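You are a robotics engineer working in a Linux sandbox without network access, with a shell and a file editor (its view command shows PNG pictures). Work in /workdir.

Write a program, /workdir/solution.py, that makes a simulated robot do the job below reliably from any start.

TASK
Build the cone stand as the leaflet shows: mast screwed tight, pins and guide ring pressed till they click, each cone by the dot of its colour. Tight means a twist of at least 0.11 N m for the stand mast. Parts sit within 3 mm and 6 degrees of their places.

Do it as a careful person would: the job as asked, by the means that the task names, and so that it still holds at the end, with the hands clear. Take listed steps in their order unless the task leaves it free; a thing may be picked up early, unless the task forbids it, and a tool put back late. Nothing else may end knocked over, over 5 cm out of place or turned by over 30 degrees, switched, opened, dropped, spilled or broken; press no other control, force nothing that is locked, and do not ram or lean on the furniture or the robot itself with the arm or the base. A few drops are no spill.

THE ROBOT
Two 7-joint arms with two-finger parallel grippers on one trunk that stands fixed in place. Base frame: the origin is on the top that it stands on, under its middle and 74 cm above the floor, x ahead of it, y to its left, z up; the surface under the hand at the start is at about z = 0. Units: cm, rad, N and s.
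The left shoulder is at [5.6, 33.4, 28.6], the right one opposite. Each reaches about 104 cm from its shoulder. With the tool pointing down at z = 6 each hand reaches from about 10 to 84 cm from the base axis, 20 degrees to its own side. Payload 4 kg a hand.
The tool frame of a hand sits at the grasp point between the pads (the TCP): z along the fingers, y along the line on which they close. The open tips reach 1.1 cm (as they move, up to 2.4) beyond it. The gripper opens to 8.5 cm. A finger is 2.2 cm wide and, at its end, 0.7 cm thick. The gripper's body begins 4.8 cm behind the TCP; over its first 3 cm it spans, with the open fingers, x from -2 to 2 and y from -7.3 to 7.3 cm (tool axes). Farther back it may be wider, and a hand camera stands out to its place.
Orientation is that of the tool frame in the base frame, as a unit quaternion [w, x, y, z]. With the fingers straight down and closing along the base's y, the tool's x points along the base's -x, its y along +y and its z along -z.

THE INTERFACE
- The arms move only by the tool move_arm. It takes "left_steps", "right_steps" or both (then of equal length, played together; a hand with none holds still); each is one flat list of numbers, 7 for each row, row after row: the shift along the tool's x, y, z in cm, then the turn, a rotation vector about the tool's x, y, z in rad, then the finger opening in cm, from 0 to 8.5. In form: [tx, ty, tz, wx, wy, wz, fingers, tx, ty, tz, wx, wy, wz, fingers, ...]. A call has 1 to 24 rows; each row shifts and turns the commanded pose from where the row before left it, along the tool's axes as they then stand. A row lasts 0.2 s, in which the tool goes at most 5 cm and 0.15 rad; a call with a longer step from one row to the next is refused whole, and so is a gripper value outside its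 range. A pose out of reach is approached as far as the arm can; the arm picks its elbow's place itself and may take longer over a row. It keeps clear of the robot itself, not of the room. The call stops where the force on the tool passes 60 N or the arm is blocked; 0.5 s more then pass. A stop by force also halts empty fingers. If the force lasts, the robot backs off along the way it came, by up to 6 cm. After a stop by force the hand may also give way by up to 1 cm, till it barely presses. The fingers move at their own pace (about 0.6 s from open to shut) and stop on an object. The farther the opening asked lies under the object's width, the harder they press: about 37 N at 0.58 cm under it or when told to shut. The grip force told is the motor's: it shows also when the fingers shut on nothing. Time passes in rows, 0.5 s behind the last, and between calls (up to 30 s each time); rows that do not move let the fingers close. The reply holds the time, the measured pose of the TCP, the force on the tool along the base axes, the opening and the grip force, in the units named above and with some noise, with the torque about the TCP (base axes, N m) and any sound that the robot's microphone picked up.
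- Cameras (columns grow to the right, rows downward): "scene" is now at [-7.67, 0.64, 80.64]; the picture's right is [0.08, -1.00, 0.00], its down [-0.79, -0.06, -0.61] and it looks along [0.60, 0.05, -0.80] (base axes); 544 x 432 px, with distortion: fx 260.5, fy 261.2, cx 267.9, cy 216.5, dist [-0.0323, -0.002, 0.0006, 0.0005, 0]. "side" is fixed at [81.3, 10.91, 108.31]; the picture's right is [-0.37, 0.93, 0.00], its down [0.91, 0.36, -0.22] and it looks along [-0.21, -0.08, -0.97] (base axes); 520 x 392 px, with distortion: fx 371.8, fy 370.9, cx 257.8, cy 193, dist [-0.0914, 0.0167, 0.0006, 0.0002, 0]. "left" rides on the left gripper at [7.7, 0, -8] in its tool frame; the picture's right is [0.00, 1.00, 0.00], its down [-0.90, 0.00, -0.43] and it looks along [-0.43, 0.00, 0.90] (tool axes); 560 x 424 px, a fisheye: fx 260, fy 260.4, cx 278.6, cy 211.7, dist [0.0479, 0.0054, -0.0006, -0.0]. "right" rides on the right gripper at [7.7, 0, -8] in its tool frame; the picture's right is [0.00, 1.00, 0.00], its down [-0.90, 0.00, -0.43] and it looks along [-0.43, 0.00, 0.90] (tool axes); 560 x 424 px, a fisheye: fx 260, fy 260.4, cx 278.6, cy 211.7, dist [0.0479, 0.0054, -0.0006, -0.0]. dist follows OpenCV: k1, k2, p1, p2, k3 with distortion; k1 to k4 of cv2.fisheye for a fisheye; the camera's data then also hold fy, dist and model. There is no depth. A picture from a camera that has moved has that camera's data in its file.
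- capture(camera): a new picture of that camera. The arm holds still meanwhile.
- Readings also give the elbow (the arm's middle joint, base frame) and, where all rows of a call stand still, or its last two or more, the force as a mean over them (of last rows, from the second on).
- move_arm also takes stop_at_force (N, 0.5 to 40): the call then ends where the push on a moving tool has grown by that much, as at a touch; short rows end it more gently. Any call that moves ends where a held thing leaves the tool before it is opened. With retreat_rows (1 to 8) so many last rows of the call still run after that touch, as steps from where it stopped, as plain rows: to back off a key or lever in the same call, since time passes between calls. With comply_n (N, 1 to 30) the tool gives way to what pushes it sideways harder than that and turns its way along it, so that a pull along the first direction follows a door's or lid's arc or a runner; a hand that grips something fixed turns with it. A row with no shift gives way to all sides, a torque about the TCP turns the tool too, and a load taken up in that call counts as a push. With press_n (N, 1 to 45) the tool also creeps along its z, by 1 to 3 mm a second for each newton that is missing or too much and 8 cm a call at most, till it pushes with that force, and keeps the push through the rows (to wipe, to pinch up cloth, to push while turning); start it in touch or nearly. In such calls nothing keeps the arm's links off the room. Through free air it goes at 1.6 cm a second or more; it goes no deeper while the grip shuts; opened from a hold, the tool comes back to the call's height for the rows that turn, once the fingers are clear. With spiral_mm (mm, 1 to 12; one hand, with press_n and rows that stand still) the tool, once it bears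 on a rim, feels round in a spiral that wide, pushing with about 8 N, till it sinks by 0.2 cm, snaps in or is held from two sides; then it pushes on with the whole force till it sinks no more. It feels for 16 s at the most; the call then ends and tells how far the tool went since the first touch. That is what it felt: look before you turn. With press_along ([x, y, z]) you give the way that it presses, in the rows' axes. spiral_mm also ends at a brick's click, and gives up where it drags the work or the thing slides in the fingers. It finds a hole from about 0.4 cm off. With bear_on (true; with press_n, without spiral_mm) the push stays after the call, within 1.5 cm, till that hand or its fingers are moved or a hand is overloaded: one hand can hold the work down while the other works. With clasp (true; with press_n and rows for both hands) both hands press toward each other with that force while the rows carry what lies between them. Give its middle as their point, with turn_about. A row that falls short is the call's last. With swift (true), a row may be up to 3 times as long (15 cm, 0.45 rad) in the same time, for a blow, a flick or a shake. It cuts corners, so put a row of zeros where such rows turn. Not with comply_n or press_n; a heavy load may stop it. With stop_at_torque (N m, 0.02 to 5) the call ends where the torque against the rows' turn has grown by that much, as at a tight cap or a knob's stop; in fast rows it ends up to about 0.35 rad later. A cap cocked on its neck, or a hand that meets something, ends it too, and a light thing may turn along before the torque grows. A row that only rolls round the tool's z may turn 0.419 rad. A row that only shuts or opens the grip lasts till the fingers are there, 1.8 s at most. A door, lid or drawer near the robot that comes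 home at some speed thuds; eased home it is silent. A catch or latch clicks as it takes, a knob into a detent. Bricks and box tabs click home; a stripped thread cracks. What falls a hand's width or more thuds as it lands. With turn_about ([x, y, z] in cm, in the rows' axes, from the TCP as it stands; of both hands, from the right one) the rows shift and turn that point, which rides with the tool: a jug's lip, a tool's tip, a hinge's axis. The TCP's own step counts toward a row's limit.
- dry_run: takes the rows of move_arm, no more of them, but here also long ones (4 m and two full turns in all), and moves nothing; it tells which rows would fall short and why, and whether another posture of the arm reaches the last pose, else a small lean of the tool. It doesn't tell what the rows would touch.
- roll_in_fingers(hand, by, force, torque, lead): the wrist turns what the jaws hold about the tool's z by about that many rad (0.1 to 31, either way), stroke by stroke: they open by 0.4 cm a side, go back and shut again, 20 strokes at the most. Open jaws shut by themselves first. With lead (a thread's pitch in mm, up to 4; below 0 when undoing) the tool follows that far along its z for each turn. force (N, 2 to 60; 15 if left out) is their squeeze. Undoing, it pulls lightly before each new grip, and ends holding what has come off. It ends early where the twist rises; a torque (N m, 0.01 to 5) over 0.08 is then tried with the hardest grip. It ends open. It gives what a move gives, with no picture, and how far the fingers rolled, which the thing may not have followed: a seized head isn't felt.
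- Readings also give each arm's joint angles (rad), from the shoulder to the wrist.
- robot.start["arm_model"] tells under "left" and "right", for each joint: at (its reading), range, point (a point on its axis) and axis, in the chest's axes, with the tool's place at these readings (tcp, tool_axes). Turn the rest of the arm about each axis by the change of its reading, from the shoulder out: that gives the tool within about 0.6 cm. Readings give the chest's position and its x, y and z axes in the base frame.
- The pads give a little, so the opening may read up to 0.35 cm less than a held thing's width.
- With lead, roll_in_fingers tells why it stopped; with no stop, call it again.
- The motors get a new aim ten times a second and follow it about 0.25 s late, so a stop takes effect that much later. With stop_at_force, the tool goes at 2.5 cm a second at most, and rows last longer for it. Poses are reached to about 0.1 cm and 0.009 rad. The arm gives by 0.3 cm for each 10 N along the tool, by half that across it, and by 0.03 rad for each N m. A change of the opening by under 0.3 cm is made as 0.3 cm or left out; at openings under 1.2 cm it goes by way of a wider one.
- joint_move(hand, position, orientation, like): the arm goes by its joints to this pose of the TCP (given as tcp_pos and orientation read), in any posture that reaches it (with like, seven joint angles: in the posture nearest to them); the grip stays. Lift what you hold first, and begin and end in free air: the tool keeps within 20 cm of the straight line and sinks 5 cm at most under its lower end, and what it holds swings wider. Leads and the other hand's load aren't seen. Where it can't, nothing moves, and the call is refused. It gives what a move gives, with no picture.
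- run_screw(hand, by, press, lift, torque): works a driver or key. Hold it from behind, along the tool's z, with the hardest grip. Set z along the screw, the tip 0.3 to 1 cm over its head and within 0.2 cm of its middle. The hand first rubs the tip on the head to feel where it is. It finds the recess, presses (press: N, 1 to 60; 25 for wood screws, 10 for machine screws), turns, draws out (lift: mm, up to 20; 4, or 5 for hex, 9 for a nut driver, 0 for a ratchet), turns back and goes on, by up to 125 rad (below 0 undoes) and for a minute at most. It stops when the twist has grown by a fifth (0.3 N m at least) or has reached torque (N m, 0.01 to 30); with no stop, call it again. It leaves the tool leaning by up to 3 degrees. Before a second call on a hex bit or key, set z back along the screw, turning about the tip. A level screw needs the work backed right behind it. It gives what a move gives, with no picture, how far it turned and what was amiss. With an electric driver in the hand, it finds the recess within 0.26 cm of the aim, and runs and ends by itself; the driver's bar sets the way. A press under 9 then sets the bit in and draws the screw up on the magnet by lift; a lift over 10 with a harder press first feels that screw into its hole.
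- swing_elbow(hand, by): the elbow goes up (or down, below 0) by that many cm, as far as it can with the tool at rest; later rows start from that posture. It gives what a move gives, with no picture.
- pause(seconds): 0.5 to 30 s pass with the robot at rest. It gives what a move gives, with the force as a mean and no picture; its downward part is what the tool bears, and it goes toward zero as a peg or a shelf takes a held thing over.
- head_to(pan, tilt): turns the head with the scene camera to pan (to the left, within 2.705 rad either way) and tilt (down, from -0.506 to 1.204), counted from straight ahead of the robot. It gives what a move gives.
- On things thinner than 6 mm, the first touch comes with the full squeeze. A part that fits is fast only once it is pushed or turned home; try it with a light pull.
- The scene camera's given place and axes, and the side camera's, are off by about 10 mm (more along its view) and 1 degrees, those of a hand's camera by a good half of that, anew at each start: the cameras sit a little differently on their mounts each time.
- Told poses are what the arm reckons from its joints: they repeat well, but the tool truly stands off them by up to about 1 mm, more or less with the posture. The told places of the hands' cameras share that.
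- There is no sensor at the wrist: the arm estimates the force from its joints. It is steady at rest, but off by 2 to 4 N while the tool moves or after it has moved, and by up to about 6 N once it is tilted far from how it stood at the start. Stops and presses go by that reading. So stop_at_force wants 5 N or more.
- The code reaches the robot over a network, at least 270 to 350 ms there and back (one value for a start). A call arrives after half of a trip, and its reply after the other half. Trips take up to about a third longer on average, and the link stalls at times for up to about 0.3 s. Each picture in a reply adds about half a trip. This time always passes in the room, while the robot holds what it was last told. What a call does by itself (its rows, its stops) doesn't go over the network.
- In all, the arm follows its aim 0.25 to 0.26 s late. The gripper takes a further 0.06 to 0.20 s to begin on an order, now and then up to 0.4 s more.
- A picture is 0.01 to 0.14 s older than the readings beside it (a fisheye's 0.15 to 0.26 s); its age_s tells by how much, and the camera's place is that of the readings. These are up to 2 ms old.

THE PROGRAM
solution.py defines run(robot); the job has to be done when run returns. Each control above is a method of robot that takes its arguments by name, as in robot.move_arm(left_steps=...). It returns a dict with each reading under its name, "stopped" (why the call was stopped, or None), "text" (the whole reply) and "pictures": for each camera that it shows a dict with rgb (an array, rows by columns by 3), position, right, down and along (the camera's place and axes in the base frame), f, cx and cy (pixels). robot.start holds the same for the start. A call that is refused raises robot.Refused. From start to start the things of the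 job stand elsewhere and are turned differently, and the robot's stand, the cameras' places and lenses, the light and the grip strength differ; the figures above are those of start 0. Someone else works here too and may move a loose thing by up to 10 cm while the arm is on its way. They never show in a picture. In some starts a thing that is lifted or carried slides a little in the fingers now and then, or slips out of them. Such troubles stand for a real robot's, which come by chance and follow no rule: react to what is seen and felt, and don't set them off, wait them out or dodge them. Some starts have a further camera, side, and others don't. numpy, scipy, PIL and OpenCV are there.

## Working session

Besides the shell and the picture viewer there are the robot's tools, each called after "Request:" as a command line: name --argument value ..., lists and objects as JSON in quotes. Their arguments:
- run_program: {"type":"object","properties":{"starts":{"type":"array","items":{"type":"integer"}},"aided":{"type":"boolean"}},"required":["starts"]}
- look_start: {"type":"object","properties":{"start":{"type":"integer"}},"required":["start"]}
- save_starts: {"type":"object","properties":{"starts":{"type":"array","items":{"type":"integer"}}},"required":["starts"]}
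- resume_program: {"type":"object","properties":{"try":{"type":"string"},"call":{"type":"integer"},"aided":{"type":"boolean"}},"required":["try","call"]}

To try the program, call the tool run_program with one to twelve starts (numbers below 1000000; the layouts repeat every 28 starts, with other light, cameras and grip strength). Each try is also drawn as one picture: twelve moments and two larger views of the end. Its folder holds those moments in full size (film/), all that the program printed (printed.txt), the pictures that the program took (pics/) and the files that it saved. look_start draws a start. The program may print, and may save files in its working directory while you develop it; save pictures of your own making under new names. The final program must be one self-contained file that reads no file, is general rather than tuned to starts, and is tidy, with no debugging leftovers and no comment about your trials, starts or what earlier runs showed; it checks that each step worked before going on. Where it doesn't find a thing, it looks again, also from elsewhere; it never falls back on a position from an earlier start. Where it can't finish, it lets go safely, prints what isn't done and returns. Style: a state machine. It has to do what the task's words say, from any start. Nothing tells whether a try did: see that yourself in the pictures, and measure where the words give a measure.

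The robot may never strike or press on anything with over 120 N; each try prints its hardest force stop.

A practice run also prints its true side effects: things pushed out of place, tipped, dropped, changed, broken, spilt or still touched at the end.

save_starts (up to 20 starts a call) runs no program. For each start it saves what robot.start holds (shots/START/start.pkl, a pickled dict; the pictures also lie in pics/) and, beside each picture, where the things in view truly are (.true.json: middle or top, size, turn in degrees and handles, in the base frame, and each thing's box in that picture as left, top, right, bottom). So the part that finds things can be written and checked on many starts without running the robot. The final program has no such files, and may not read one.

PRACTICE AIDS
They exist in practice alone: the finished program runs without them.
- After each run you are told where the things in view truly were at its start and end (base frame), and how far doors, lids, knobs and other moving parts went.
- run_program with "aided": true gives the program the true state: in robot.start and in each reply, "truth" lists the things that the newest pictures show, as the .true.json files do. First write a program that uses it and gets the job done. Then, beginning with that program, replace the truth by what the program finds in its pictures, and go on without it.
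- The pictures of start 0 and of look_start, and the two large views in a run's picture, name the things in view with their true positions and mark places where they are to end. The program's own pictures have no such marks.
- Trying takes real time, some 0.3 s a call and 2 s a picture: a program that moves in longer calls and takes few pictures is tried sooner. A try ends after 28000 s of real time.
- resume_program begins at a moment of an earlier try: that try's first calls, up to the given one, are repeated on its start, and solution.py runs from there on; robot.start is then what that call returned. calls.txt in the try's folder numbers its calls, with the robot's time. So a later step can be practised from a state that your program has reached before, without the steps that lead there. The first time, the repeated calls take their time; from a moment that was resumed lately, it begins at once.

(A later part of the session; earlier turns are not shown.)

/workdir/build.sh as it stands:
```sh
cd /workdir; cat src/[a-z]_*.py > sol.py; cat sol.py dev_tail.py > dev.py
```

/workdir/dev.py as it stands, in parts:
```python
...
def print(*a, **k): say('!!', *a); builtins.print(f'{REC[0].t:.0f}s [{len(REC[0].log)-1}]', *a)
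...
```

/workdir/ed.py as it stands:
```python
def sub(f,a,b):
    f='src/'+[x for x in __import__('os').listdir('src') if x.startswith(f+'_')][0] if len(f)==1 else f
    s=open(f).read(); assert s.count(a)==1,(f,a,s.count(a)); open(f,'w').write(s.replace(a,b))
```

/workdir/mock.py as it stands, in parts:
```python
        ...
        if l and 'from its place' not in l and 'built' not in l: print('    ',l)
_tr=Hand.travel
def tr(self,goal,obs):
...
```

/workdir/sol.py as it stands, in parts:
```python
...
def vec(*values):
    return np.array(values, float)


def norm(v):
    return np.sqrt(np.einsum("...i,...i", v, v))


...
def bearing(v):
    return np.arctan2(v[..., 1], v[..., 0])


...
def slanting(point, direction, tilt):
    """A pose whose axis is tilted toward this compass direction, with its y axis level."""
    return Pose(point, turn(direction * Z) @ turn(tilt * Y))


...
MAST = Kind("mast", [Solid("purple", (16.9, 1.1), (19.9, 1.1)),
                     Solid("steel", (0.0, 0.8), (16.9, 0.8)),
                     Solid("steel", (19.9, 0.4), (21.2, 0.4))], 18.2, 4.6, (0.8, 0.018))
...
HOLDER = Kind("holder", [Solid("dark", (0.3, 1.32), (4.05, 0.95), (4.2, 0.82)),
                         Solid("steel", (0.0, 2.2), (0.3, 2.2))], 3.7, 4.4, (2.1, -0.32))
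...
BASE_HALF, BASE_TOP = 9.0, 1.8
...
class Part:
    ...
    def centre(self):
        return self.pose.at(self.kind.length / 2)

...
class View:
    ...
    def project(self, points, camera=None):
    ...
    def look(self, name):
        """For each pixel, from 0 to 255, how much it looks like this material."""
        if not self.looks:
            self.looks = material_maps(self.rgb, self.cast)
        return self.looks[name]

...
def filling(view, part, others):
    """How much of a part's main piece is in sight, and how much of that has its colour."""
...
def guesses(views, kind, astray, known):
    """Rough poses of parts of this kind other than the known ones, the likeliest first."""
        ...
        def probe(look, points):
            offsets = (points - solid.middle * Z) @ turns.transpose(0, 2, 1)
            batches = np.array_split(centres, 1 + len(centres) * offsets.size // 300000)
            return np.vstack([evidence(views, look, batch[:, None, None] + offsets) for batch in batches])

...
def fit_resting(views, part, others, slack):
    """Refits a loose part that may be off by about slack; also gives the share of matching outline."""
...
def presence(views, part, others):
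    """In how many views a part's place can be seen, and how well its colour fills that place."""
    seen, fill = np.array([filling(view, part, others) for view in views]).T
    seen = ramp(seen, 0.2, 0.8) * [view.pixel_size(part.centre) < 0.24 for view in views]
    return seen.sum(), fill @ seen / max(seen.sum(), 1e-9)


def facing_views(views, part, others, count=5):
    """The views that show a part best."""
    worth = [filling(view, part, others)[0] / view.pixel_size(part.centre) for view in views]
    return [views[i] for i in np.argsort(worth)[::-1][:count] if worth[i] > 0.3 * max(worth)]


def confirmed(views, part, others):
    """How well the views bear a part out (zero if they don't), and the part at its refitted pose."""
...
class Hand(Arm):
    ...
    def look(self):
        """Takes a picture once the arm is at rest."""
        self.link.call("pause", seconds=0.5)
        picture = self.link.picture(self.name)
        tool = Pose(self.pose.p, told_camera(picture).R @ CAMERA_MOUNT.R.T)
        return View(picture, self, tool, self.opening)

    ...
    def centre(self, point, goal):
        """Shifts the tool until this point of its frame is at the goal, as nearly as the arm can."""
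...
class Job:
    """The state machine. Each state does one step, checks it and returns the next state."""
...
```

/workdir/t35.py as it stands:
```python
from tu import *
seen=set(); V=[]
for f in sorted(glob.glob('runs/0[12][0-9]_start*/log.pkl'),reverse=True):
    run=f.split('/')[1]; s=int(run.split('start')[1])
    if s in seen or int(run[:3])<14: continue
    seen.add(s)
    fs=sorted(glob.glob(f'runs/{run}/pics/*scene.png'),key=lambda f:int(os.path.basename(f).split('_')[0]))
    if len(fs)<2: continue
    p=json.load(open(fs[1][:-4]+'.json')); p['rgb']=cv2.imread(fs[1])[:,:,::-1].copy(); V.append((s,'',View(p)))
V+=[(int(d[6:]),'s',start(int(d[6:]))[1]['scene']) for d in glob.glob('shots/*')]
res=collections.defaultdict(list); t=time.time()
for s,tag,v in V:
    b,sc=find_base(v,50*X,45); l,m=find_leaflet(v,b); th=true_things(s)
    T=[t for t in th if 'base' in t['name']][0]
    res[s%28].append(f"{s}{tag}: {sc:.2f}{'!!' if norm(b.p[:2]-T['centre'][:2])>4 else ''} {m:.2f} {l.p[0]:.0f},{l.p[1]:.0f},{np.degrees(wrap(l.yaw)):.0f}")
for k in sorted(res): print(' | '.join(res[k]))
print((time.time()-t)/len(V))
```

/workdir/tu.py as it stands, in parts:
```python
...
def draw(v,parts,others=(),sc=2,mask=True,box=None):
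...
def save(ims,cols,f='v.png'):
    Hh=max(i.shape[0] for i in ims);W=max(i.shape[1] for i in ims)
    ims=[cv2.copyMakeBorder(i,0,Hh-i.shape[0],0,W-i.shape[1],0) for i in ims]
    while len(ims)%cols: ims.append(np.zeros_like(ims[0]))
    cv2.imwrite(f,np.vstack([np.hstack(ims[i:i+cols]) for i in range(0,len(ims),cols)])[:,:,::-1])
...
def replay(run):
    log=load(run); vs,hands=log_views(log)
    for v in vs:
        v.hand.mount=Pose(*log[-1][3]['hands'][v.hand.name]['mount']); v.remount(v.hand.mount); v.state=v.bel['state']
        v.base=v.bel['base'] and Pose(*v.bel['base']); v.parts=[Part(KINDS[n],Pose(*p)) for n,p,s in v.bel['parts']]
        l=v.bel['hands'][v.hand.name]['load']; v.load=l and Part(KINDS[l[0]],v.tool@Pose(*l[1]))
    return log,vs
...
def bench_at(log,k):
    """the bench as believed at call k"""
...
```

```bash
cd /workdir; export OMP_NUM_THREADS=1 OPENBLAS_NUM_THREADS=1; grep -c '!!' t35.out; grep '!!' t35.out | cut -c1-200; grep -n '!!' t35.py; (python mock.py 0 3 8 17 23 > mock.out 2>&1 &); python t44.py 023_start116 023_start114 023_start118 023_start109 023_start115 023_start119 021_start105 021_start106 2>&1 | cut -c1-220; cat mock.out | grep -v across | cut -c1-200
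```

```text
3
112: 0.91 0.99 16,-2,94 | 28: 0.93 1.00 18,-1,90 | 5012s: 0.77 1.00 19,-1,91 | 0s: 0.57!! 0.95 15,1,92
70: 0.94 0.99 20,3,79 | 14s: 0.93!! 0.95 24,1,80
45: 0.91 0.90 21,20,51 | 5001s: 0.86 0.89 20,18,50 | 17s: 0.79!! 0.82 25,23,49
15:    res[s%28].append(f"{s}{tag}: {sc:.2f}{'!!' if norm(b.p[:2]-T['centre'][:2])>4 else ''} {m:.2f} {l.p[0]:.0f},{l.p[1]:.0f},{np.degrees(wrap(l.yaw)):.0f}")
023_start116 215 13 14 3s mast [55.3 -6.1  1.8] err 0.34 tilt 90/96 dir -25 yaw 64.0 q 0.71
023_start116 533 13 14 3s pin [57.2 16.3  1.8] err 0.10 tilt 80/80 dir -81 yaw 12.0 q 0.90
023_start116 720 13 13 5s
023_start114 126 13 14 3s mast [53.7  3.7  2.8] err 0.25 tilt 90/87 dir -79 yaw -169.0 q 0.84
023_start114 191 13 14 3s mast [ 59.1 -10.6   2.7] err 0.10 tilt 90/90 dir -115 yaw 155.0 q 0.77
023_start114 297 13 14 3s pin [47.2 26.5  1.4] err 0.10 tilt 93/94 dir -69 yaw 19.0 q 0.85
023_start114 500 13 14 3s pin [44.5 18.8  1.1] err 0.17 tilt 93/90 dir -55 yaw -144.0 q 0.93
023_start118 146 13 14 4s mast [52.8 -2.2  1.8] err 0.73 tilt 90/95 dir -86 yaw -176.0 q 0.70
023_start118 391 13 14 3s pin [48.6 32.3  1.1] err 0.19 tilt 93/90 dir -85 yaw 4.0 q 0.87
023_start109 124 13 14 3s mast [58.6 25.1  2. ] err 0.51 tilt 90/86 dir 5 yaw 96.0 q 0.79
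023_start109 236 13 14 3s pin [57.1 42.4  1.2] err 0.14 tilt 93/90 dir -95 yaw -6.0 q 0.89
023_start109 390 13 14 1s holder [59.5  1.8  3. ] err 0.10 tilt 0/0 dir 18 yaw 120.0 q 0.72
023_start109 641 13 14 1s guide ring [49.1 30.1  2.4] err 0.09 tilt 0/5 dir 98 yaw -2.0 q 0.85
023_start115 211 13 14 3s pin [53.4 15.5  1.4] err 0.15 tilt 93/94 dir -71 yaw 19.0 q 0.94
023_start115 376 13 14 2s holder [ 58.7 -22.8   2.6] err 0.16 tilt 0/0 dir 64 yaw -173.0 q 0.78
023_start115 530 13 13 11s
023_start115 649 13 14 1s guide ring [51.3 14.3  1.9] err 0.17 tilt 0/2 dir 105 yaw -19.0 q 0.94
023_start119 127 13 14 3s mast [54.8  3.1  2.8] err 0.10 tilt 90/89 dir -76 yaw -167.0 q 0.89
023_start119 369 13 14 2s holder [ 64.3 -28.2   2.5] err 0.18 tilt 0/0 dir -10 yaw 164.0 q 0.73
023_start119 605 13 14 1s guide ring [47.7 24.7  1.9] err 0.14 tilt 0/2 dir 97 yaw -5.0 q 0.92
021_start105 217 13 14 3s pin [ 63.8 -13.5   0.6] err 0.07 tilt 93/93 dir -93 yaw -6.0 q 0.87
021_start105 374 13 14 2s holder [ 60.3 -35.8   2.6] err 0.08 tilt 0/0 dir 153 yaw 13.0 q 0.72
021_start105 591 13 14 1s blue cone [ 47.4 -30.7   5.5] err 0.02 tilt 0/0 dir -76 yaw 37.0 q 0.77
021_start105 676 13 14 1s guide ring [51.2  9.1  2. ] err 0.14 tilt 0/2 dir 88 yaw -6.0 q 0.90
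021_start106 125 13 14 3s mast [60.2 14.5  1.9] err 0.26 tilt 90/88 dir 28 yaw 122.0 q 0.75
021_start106 239 13 14 3s pin [57.2 32.3  5.2] err 0.05 tilt 0/0 dir -59 yaw 2.0 q 0.80 pin [56.6 18.4  1.1] err 0.18 tilt 93/90 dir -120 yaw 151.0 q 0.86
021_start106 454 13 14 2s holder [ 58.7 -36.8   2.7] err 0.14 tilt 0/4 dir 148 yaw -10.0 q 0.70
Traceback (most recent call last):
  File "/workdir/mock.py", line 81, in <module>
    for n in (map(int,sys.argv[1:]) if sys.argv[1:] else range(28)): go(n,False)
                                                                     ~~^^^^^^^^^
  File "/workdir/mock.py", line 67, in go
    with contextlib.redirect_stdout(sys.stderr if __import__("os").environ.get("V") else buf): job.run()
                                                                                               ~~~~~~~^^
  File "/workdir/sol.py", line 1782, in run
    state = state()
  File "/workdir/sol.py", line 1871, in relocate
    if view and len(views) > 1 and bench.spot_base(views):
                                   ~~~~~~~~~~~~~~~^^^^^^^
  File "/workdir/sol.py", line 1543, in spot_base
    self.move_base(find_stand(views, self.base, self.colours, self.built()))
                   ~~~~~~~~~~^^^^^^^^^^^^^^^^^^^^^^^^^^^^^^^^^^^^^^^^^^^^^^
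  File "/workdir/sol.py", line 917, in find_stand
    masked = [(view, view.usable) for view in views]
                     ^^^^^^^^^^^
AttributeError: 'Vw' object has no attribute 'usable'
```

```bash
cd /workdir; export OMP_NUM_THREADS=1 OPENBLAS_NUM_THREADS=1; python - <<'E'
from ed import sub
sub('/workdir/mock.py','_tr=Hand.travel','''_lo=Job.lower
Job.lower=lambda self,floor:_lo(self,max(floor,2.9) if self.slot.kind is MAST else floor)
_tr=Hand.travel''')
E
(python mock.py 0 3 8 17 23 > mock.out 2>&1 &); cat > t57.py <<'E'
from tu import *
log,vs=replay('023_start116'); k=720
views=[v for v in vs if v.k>k and v.state=='survey'][:4]
tr=views[-1].reply['truth']; tr=tr if isinstance(tr,list) else tr['things']
for t in tr:
    if 'holder' in t['name']: print(t['centre'],t.get('tilt'),t['yaw'])
save([cv2.resize(v.rgb,None,fx=1.3,fy=1.3) for v in views],2)
E
python t57.py
```

```text
[61.7, -38.6, 2.6] 0 91.0
[55.8, -29.9, 2.6] 0 178.0
[60.3, -23.0, 2.6] 0 -6.0
[59.3, 7.7, 4.4] 73 14.0
```

View /workdir/v.png

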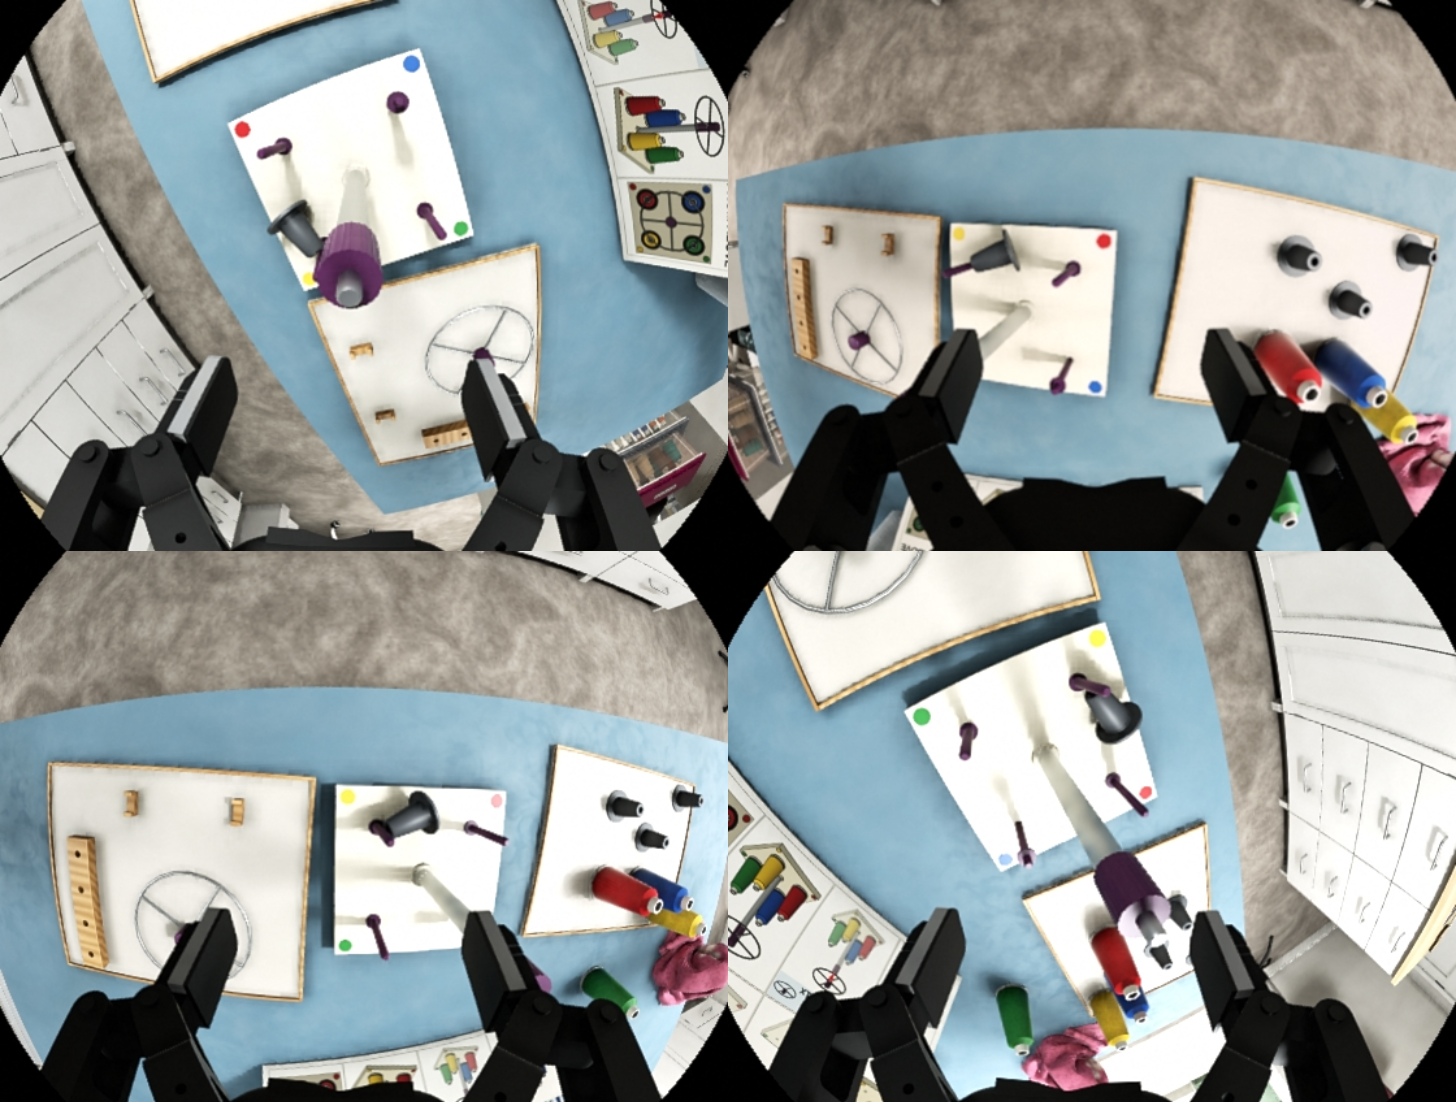

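```bash
cd /workdir; export OMP_NUM_THREADS=1 OPENBLAS_NUM_THREADS=1; python - <<'E'
from ed import sub
sub('c','''        standing, lying = [BASE_TOP], [(kind.lying[0] + level, kind.lying[1]) for level in (0.2, BASE_TOP)]
''','''        rises = [kind.lying[1], 0.25] if kind is HOLDER else [kind.lying[1]]
        standing, lying = [BASE_TOP], [(kind.lying[0] + level, rise) for level in (0.2, BASE_TOP) for rise in rises]
''')
E
sh build.sh; python t44.py 023_start116 2>&1 | cut -c1-220; cat mock.out | grep -v across | cut -c1-200
```

```text
023_start116 215 13 14 4s mast [55.3 -6.1  1.8] err 0.34 tilt 90/96 dir -25 yaw 64.0 q 0.71
023_start116 533 13 14 4s pin [57.2 16.3  1.8] err 0.10 tilt 80/80 dir -81 yaw 12.0 q 0.90
023_start116 720 13 13 6s
```

```bash
cd /workdir; export OMP_NUM_THREADS=1 OPENBLAS_NUM_THREADS=1; cat > t57.py <<'E'
from tu import *
log,vs=replay('023_start116'); k=720
views=[v for v in vs if v.k>k and v.state=='survey'][:4]; b=bench_at(log,k)
for pose in itertools.islice(guesses(views,HOLDER,True,b.parts),6):
    p=Part(HOLDER,pose); q,r=confirmed(views,p,b.parts)
    fv=facing_views(views,p,b.parts)
    print(p.centre.round(1),np.degrees([p.pose.tilt,bearing(p.pose.axis)]).round(),'->',round(q,2),r.centre.round(1),np.degrees([r.pose.tilt,bearing(r.pose.axis)]).round(),len(fv),fit_resting(fv,r,b.parts,0.5)[1].round(2),np.round(presence(fv,r,b.parts),2))
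c=vec(59.3,7.7,4.4); T=Part(HOLDER,slanting(0*Z,np.radians(104),np.radians(73))); T.pose.p=c-T.centre
r,sh=fit_resting(views,T,b.parts,0.5); print(sh,presence(views,r,b.parts),r.centre,[filling(v,r,b.parts) for v in views])
ims=[draw(v,[r],b.parts,sc=4,mask=False,box=400) for v in views]
ims+=[cv2.getRectSubPix(cv2.resize(np.dstack([v.look('dark')]*3),None,fx=4,fy=4),(400,400),tuple(map(float,v.project(c)*4))) for v in views]
save(ims,4)
E
python t57.py;  cat mock.out | grep -v across | cut -c1-200
```

```text
[58.8  9.4  3.9] [0. 0.] -> 0.0 [58.9  8.9  3.7] [   0. -168.] 4 0.34 [3.67 0.89]
[60.6  6.3  3.9] [0. 0.] -> 0.0 [60.4  6.5  4. ] [  0. -68.] 4 0.37 [4.   0.82]
[13.  31.5  3.9] [0. 0.] -> 0.0 [13.  31.5  3.9] [0. 0.] 1 0.24 [1.  0.8]
[ 50.8 -15.7   3.9] [0. 0.] -> 0.0 [ 50.5 -16.4   4.1] [  0. 166.] 2 0.38 [2.   0.24]
[10.5 33.2  3.9] [0. 0.] -> 0.0 [10.5 33.2  3.9] [0. 0.] 1 0.35 [1.   0.92]
[58.4  5.9  3.9] [0. 0.] -> 0.0 [58.4  5.9  3.5] [  0. -83.] 4 0.28 [4.   0.57]
0.8041958041958042 (np.float64(4.0), np.float64(0.9196773767471313)) [59.28086269  7.68850221  4.35568204] [(np.float64(1.0), np.float32(0.9717647)), (np.float64(1.0), np.float32(1.0)), (np.float64(1.0), np.float32(0.9210084)), (np.float64(0.8285714285714286), np.float32(0.7859364))]
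```

View /workdir/v.png

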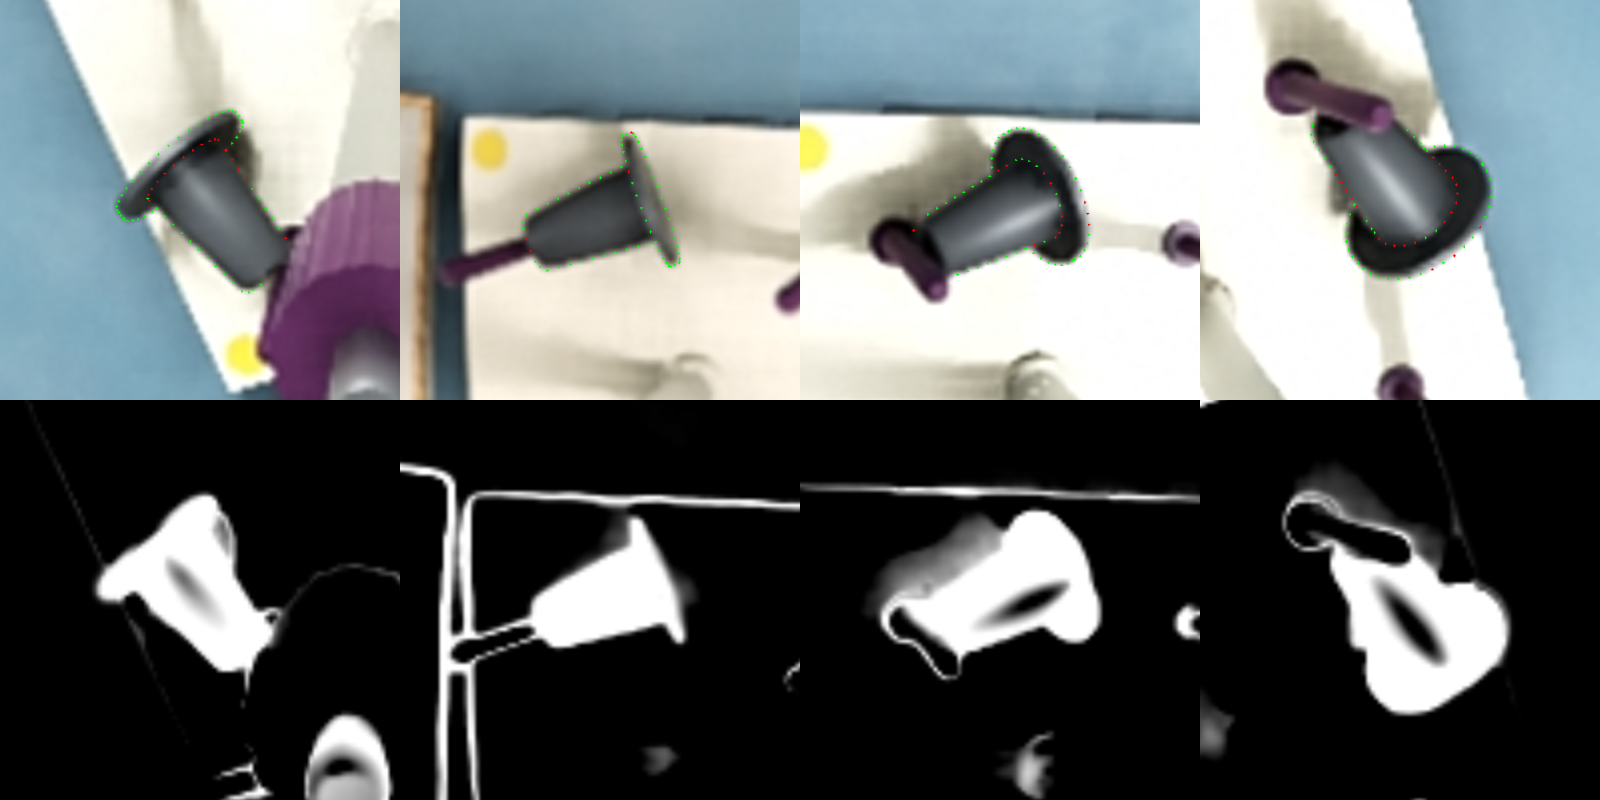

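```bash
cd /workdir; export OMP_NUM_THREADS=1 OPENBLAS_NUM_THREADS=1; python - <<'E'
from ed import sub
sub('c','''            scores = scores * (0.15 + probe("edge", kind.rims))
        for i in np.flatnonzero(scores.max(1, initial=0) > 0.08):''','''            scores = scores * (0.3 + 2 * probe("edge", kind.rims))
        for i in np.flatnonzero(scores.max(1, initial=0) > (0.16 if len(group) > 1 else 0.08)):''')
sub('c','''        if all(norm(centre - other) > solid.r.max() + 0.8 for other in kept):
            kept.append(centre)
''','''        if all(norm(centre - other) > solid.r.max() + 0.8 or abs(tilt - pose.tilt) > 0.4 for other, tilt in kept):
            kept.append((centre, pose.tilt))
''')
E
sh build.sh; python t57.py | head -6; python t44.py 023_start116 023_start109 023_start115 023_start119 021_start105 021_start106  021_start109 021_start111 2>&1 | cut -c1-220; cat mock.out | grep -v across | cut -c1-200
```

```text
[59.2  7.2  4.4] [76. 99.] -> 0.78 [59.3  7.7  4.3] [ 76. 111.] 4 0.81 [4.   0.92]
[59.5  8.3  3.2] [108.  99.] -> 0.0 [59.1  8.3  3.7] [108. 109.] 4 0.41 [3.76 0.91]
[58.8  9.4  3.9] [0. 0.] -> 0.0 [58.9  8.9  3.7] [   0. -168.] 4 0.34 [3.67 0.89]
[60.6  6.3  3.9] [0. 0.] -> 0.0 [60.4  6.5  4. ] [  0. -68.] 4 0.37 [4.   0.82]
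[59.9  6.9  1.6] [108. 124.] -> 0.0 [59.6  6.7  1.8] [108. 131.] 4 0.38 [4.   0.84]
[ 49.8 -18.1   1.6] [ 108. -124.] -> 0.0 [ 49.5 -18.9   1.3] [ 108. -119.] 2 0.49 [1.95 0.21]
023_start116 215 13 14 4s mast [55.3 -6.1  1.8] err 0.34 tilt 90/96 dir -25 yaw 64.0 q 0.71
023_start116 533 13 14 4s pin [57.2 16.3  1.8] err 0.10 tilt 80/80 dir -81 yaw 12.0 q 0.90
023_start116 720 13 14 10s holder [59.3  7.7  4.3] err 0.13 tilt 76/73 dir 111 yaw 14.0 q 0.78
023_start109 124 13 14 3s mast [58.6 25.1  2. ] err 0.51 tilt 90/86 dir 5 yaw 96.0 q 0.79
023_start109 236 13 14 4s pin [57.1 42.4  1.2] err 0.14 tilt 93/90 dir -95 yaw -6.0 q 0.89
023_start109 390 13 14 2s holder [59.5  1.8  3. ] err 0.10 tilt 0/0 dir 18 yaw 120.0 q 0.72
023_start109 641 13 14 1s guide ring [49.1 30.1  2.4] err 0.09 tilt 0/5 dir 98 yaw -2.0 q 0.85
023_start115 211 13 14 3s pin [53.4 15.5  1.4] err 0.15 tilt 93/94 dir -71 yaw 19.0 q 0.94
023_start115 376 13 14 2s holder [ 58.7 -22.8   2.6] err 0.16 tilt 0/0 dir 64 yaw -173.0 q 0.78
023_start115 530 13 13 10s
023_start115 649 13 14 1s guide ring [51.3 14.3  1.9] err 0.17 tilt 0/2 dir 105 yaw -19.0 q 0.94
023_start119 127 13 14 3s mast [54.8  3.1  2.8] err 0.10 tilt 90/89 dir -76 yaw -167.0 q 0.89
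023_start119 369 13 14 2s holder [ 64.3 -28.2   2.5] err 0.18 tilt 0/0 dir -10 yaw 164.0 q 0.73
023_start119 605 13 14 1s guide ring [47.7 24.7  1.9] err 0.14 tilt 0/2 dir 97 yaw -5.0 q 0.92
021_start105 217 13 14 4s pin [ 63.8 -13.5   0.6] err 0.07 tilt 93/93 dir -93 yaw -6.0 q 0.87
021_start105 374 13 14 2s holder [ 60.3 -35.8   2.6] err 0.08 tilt 0/0 dir 153 yaw 13.0 q 0.72
021_start105 591 13 14 1s blue cone [ 47.4 -30.7   5.5] err 0.02 tilt 0/0 dir -76 yaw 37.0 q 0.77
021_start105 676 13 14 1s guide ring [51.2  9.1  2. ] err 0.14 tilt 0/2 dir 88 yaw -6.0 q 0.90
021_start106 125 13 14 3s mast [60.2 14.5  1.9] err 0.26 tilt 90/88 dir 28 yaw 122.0 q 0.75
021_start106 239 13 14 5s pin [57.2 32.3  5.2] err 0.05 tilt 0/0 dir -59 yaw 2.0 q 0.80 pin [56.6 18.4  1.1] err 0.18 tilt 93/90 dir -120 yaw 151.0 q 0.86
021_start106 454 13 14 2s holder [ 58.7 -36.8   2.7] err 0.14 tilt 0/4 dir 148 yaw -10.0 q 0.70
021_start109 126 13 14 4s mast [61.9 36.2  1.5] err 0.15 tilt 90/89 dir 59 yaw 146.0 q 0.80
021_start109 242 13 14 3s pin [56.4 39.2  1.2] err 0.10 tilt 93/90 dir -115 yaw -24.0 q 0.91
021_start109 378 13 14 4s pin [46.   7.7  2.3] err 0.10 tilt 93/93 dir 169 yaw 76.0 q 0.95
021_start111 210 13 14 3s pin [62.1 -5.2  0.7] err 0.10 tilt 93/93 dir -60 yaw 86.0 q 0.83
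021_start111 451 13 14 1s holder [ 56.1 -40.9   2.5] err 0.09 tilt 0/0 dir 5 yaw 0.0 q 0.76
021_start111 536 13 14 1s red cone [ 48.5 -34.9   5.5] err 0.04 tilt 0/0 dir -38 yaw 82.0 q 0.81
slow 4.4 right None [[36.04, -7.59, 15.93, -0.08, -0.85, 5.89], [36.04, -7.59, 15.93, -0.08, -0.85, 5.89]] [3. 3.] [0.67 0.67]
slow 4.8 right None [[41.0, -0.7, 7.95, -0.11, -0.54, 4.51], [41.0, -0.7, 7.95, -0.11, -0.54, 4.51]] [3.6 3.6] [0. 0.]
0 14 cpu 33 t 724 calls 275 maL90:0.2 piL0:2.1 piL0:2.7 piL0:1.7 piL0:1.3 hoL21:2.8 hoR0:1.0 hoR7:1.4 hoR0:1.5 yeL36:3.8 reR7:1.1 grL0:0.9 blR0:0.6 guL7:0.6
3 14 cpu 27 t 678 calls 265 maL90:0.3 piR29:4.3 piL0:2.5 piL0:1.9 piL0:2.0 hoR0:0.8 hoR0:2.3 hoR0:1.0 hoR0:1.0 blR0:0.8 reL29:2.7 grR0:0.6 yeR0:0.5 guR7:0.9
8 14 cpu 29 t 686 calls 262 maL90:0.5 piL0:2.0 piL7:2.8 piL14:3.7 piL21:3.5 hoR0:0.7 hoL0:0.8 hoL0:1.0 hoL21:2.4 grR0:0.5 blL0:0.7 yeL21:2.2 reL0:0.5 guL0:0.1
17 14 cpu 28 t 672 calls 266 maL90:0.3 piL0:1.7 piL0:1.9 piL7:3.0 piL21:3.4 hoR0:0.7 hoL0:0.8 hoL0:0.9 hoL21:2.3 grR0:0.5 yeL7:1.7 blL0:0.6 reL0:0.5 guL0:0.0
23 14 cpu 29 t 672 calls 267 maR90:0.5 piR0:1.7 piR0:1.7 piR0:1.7 piR0:1.7 hoR0:0.7 hoR0:1.1 hoR0:2.1 hoR29:2.8 yeR14:1.7 reR0:0.6 grR0:0.5 blR0:0.5 guR0:0.1
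```

```bash
cd /workdir; sh build.sh; grep -n 'DROPS = ' dev.py; cp dev.py solution.py
```

```text
2298:REC = []; DROPS = 0
```

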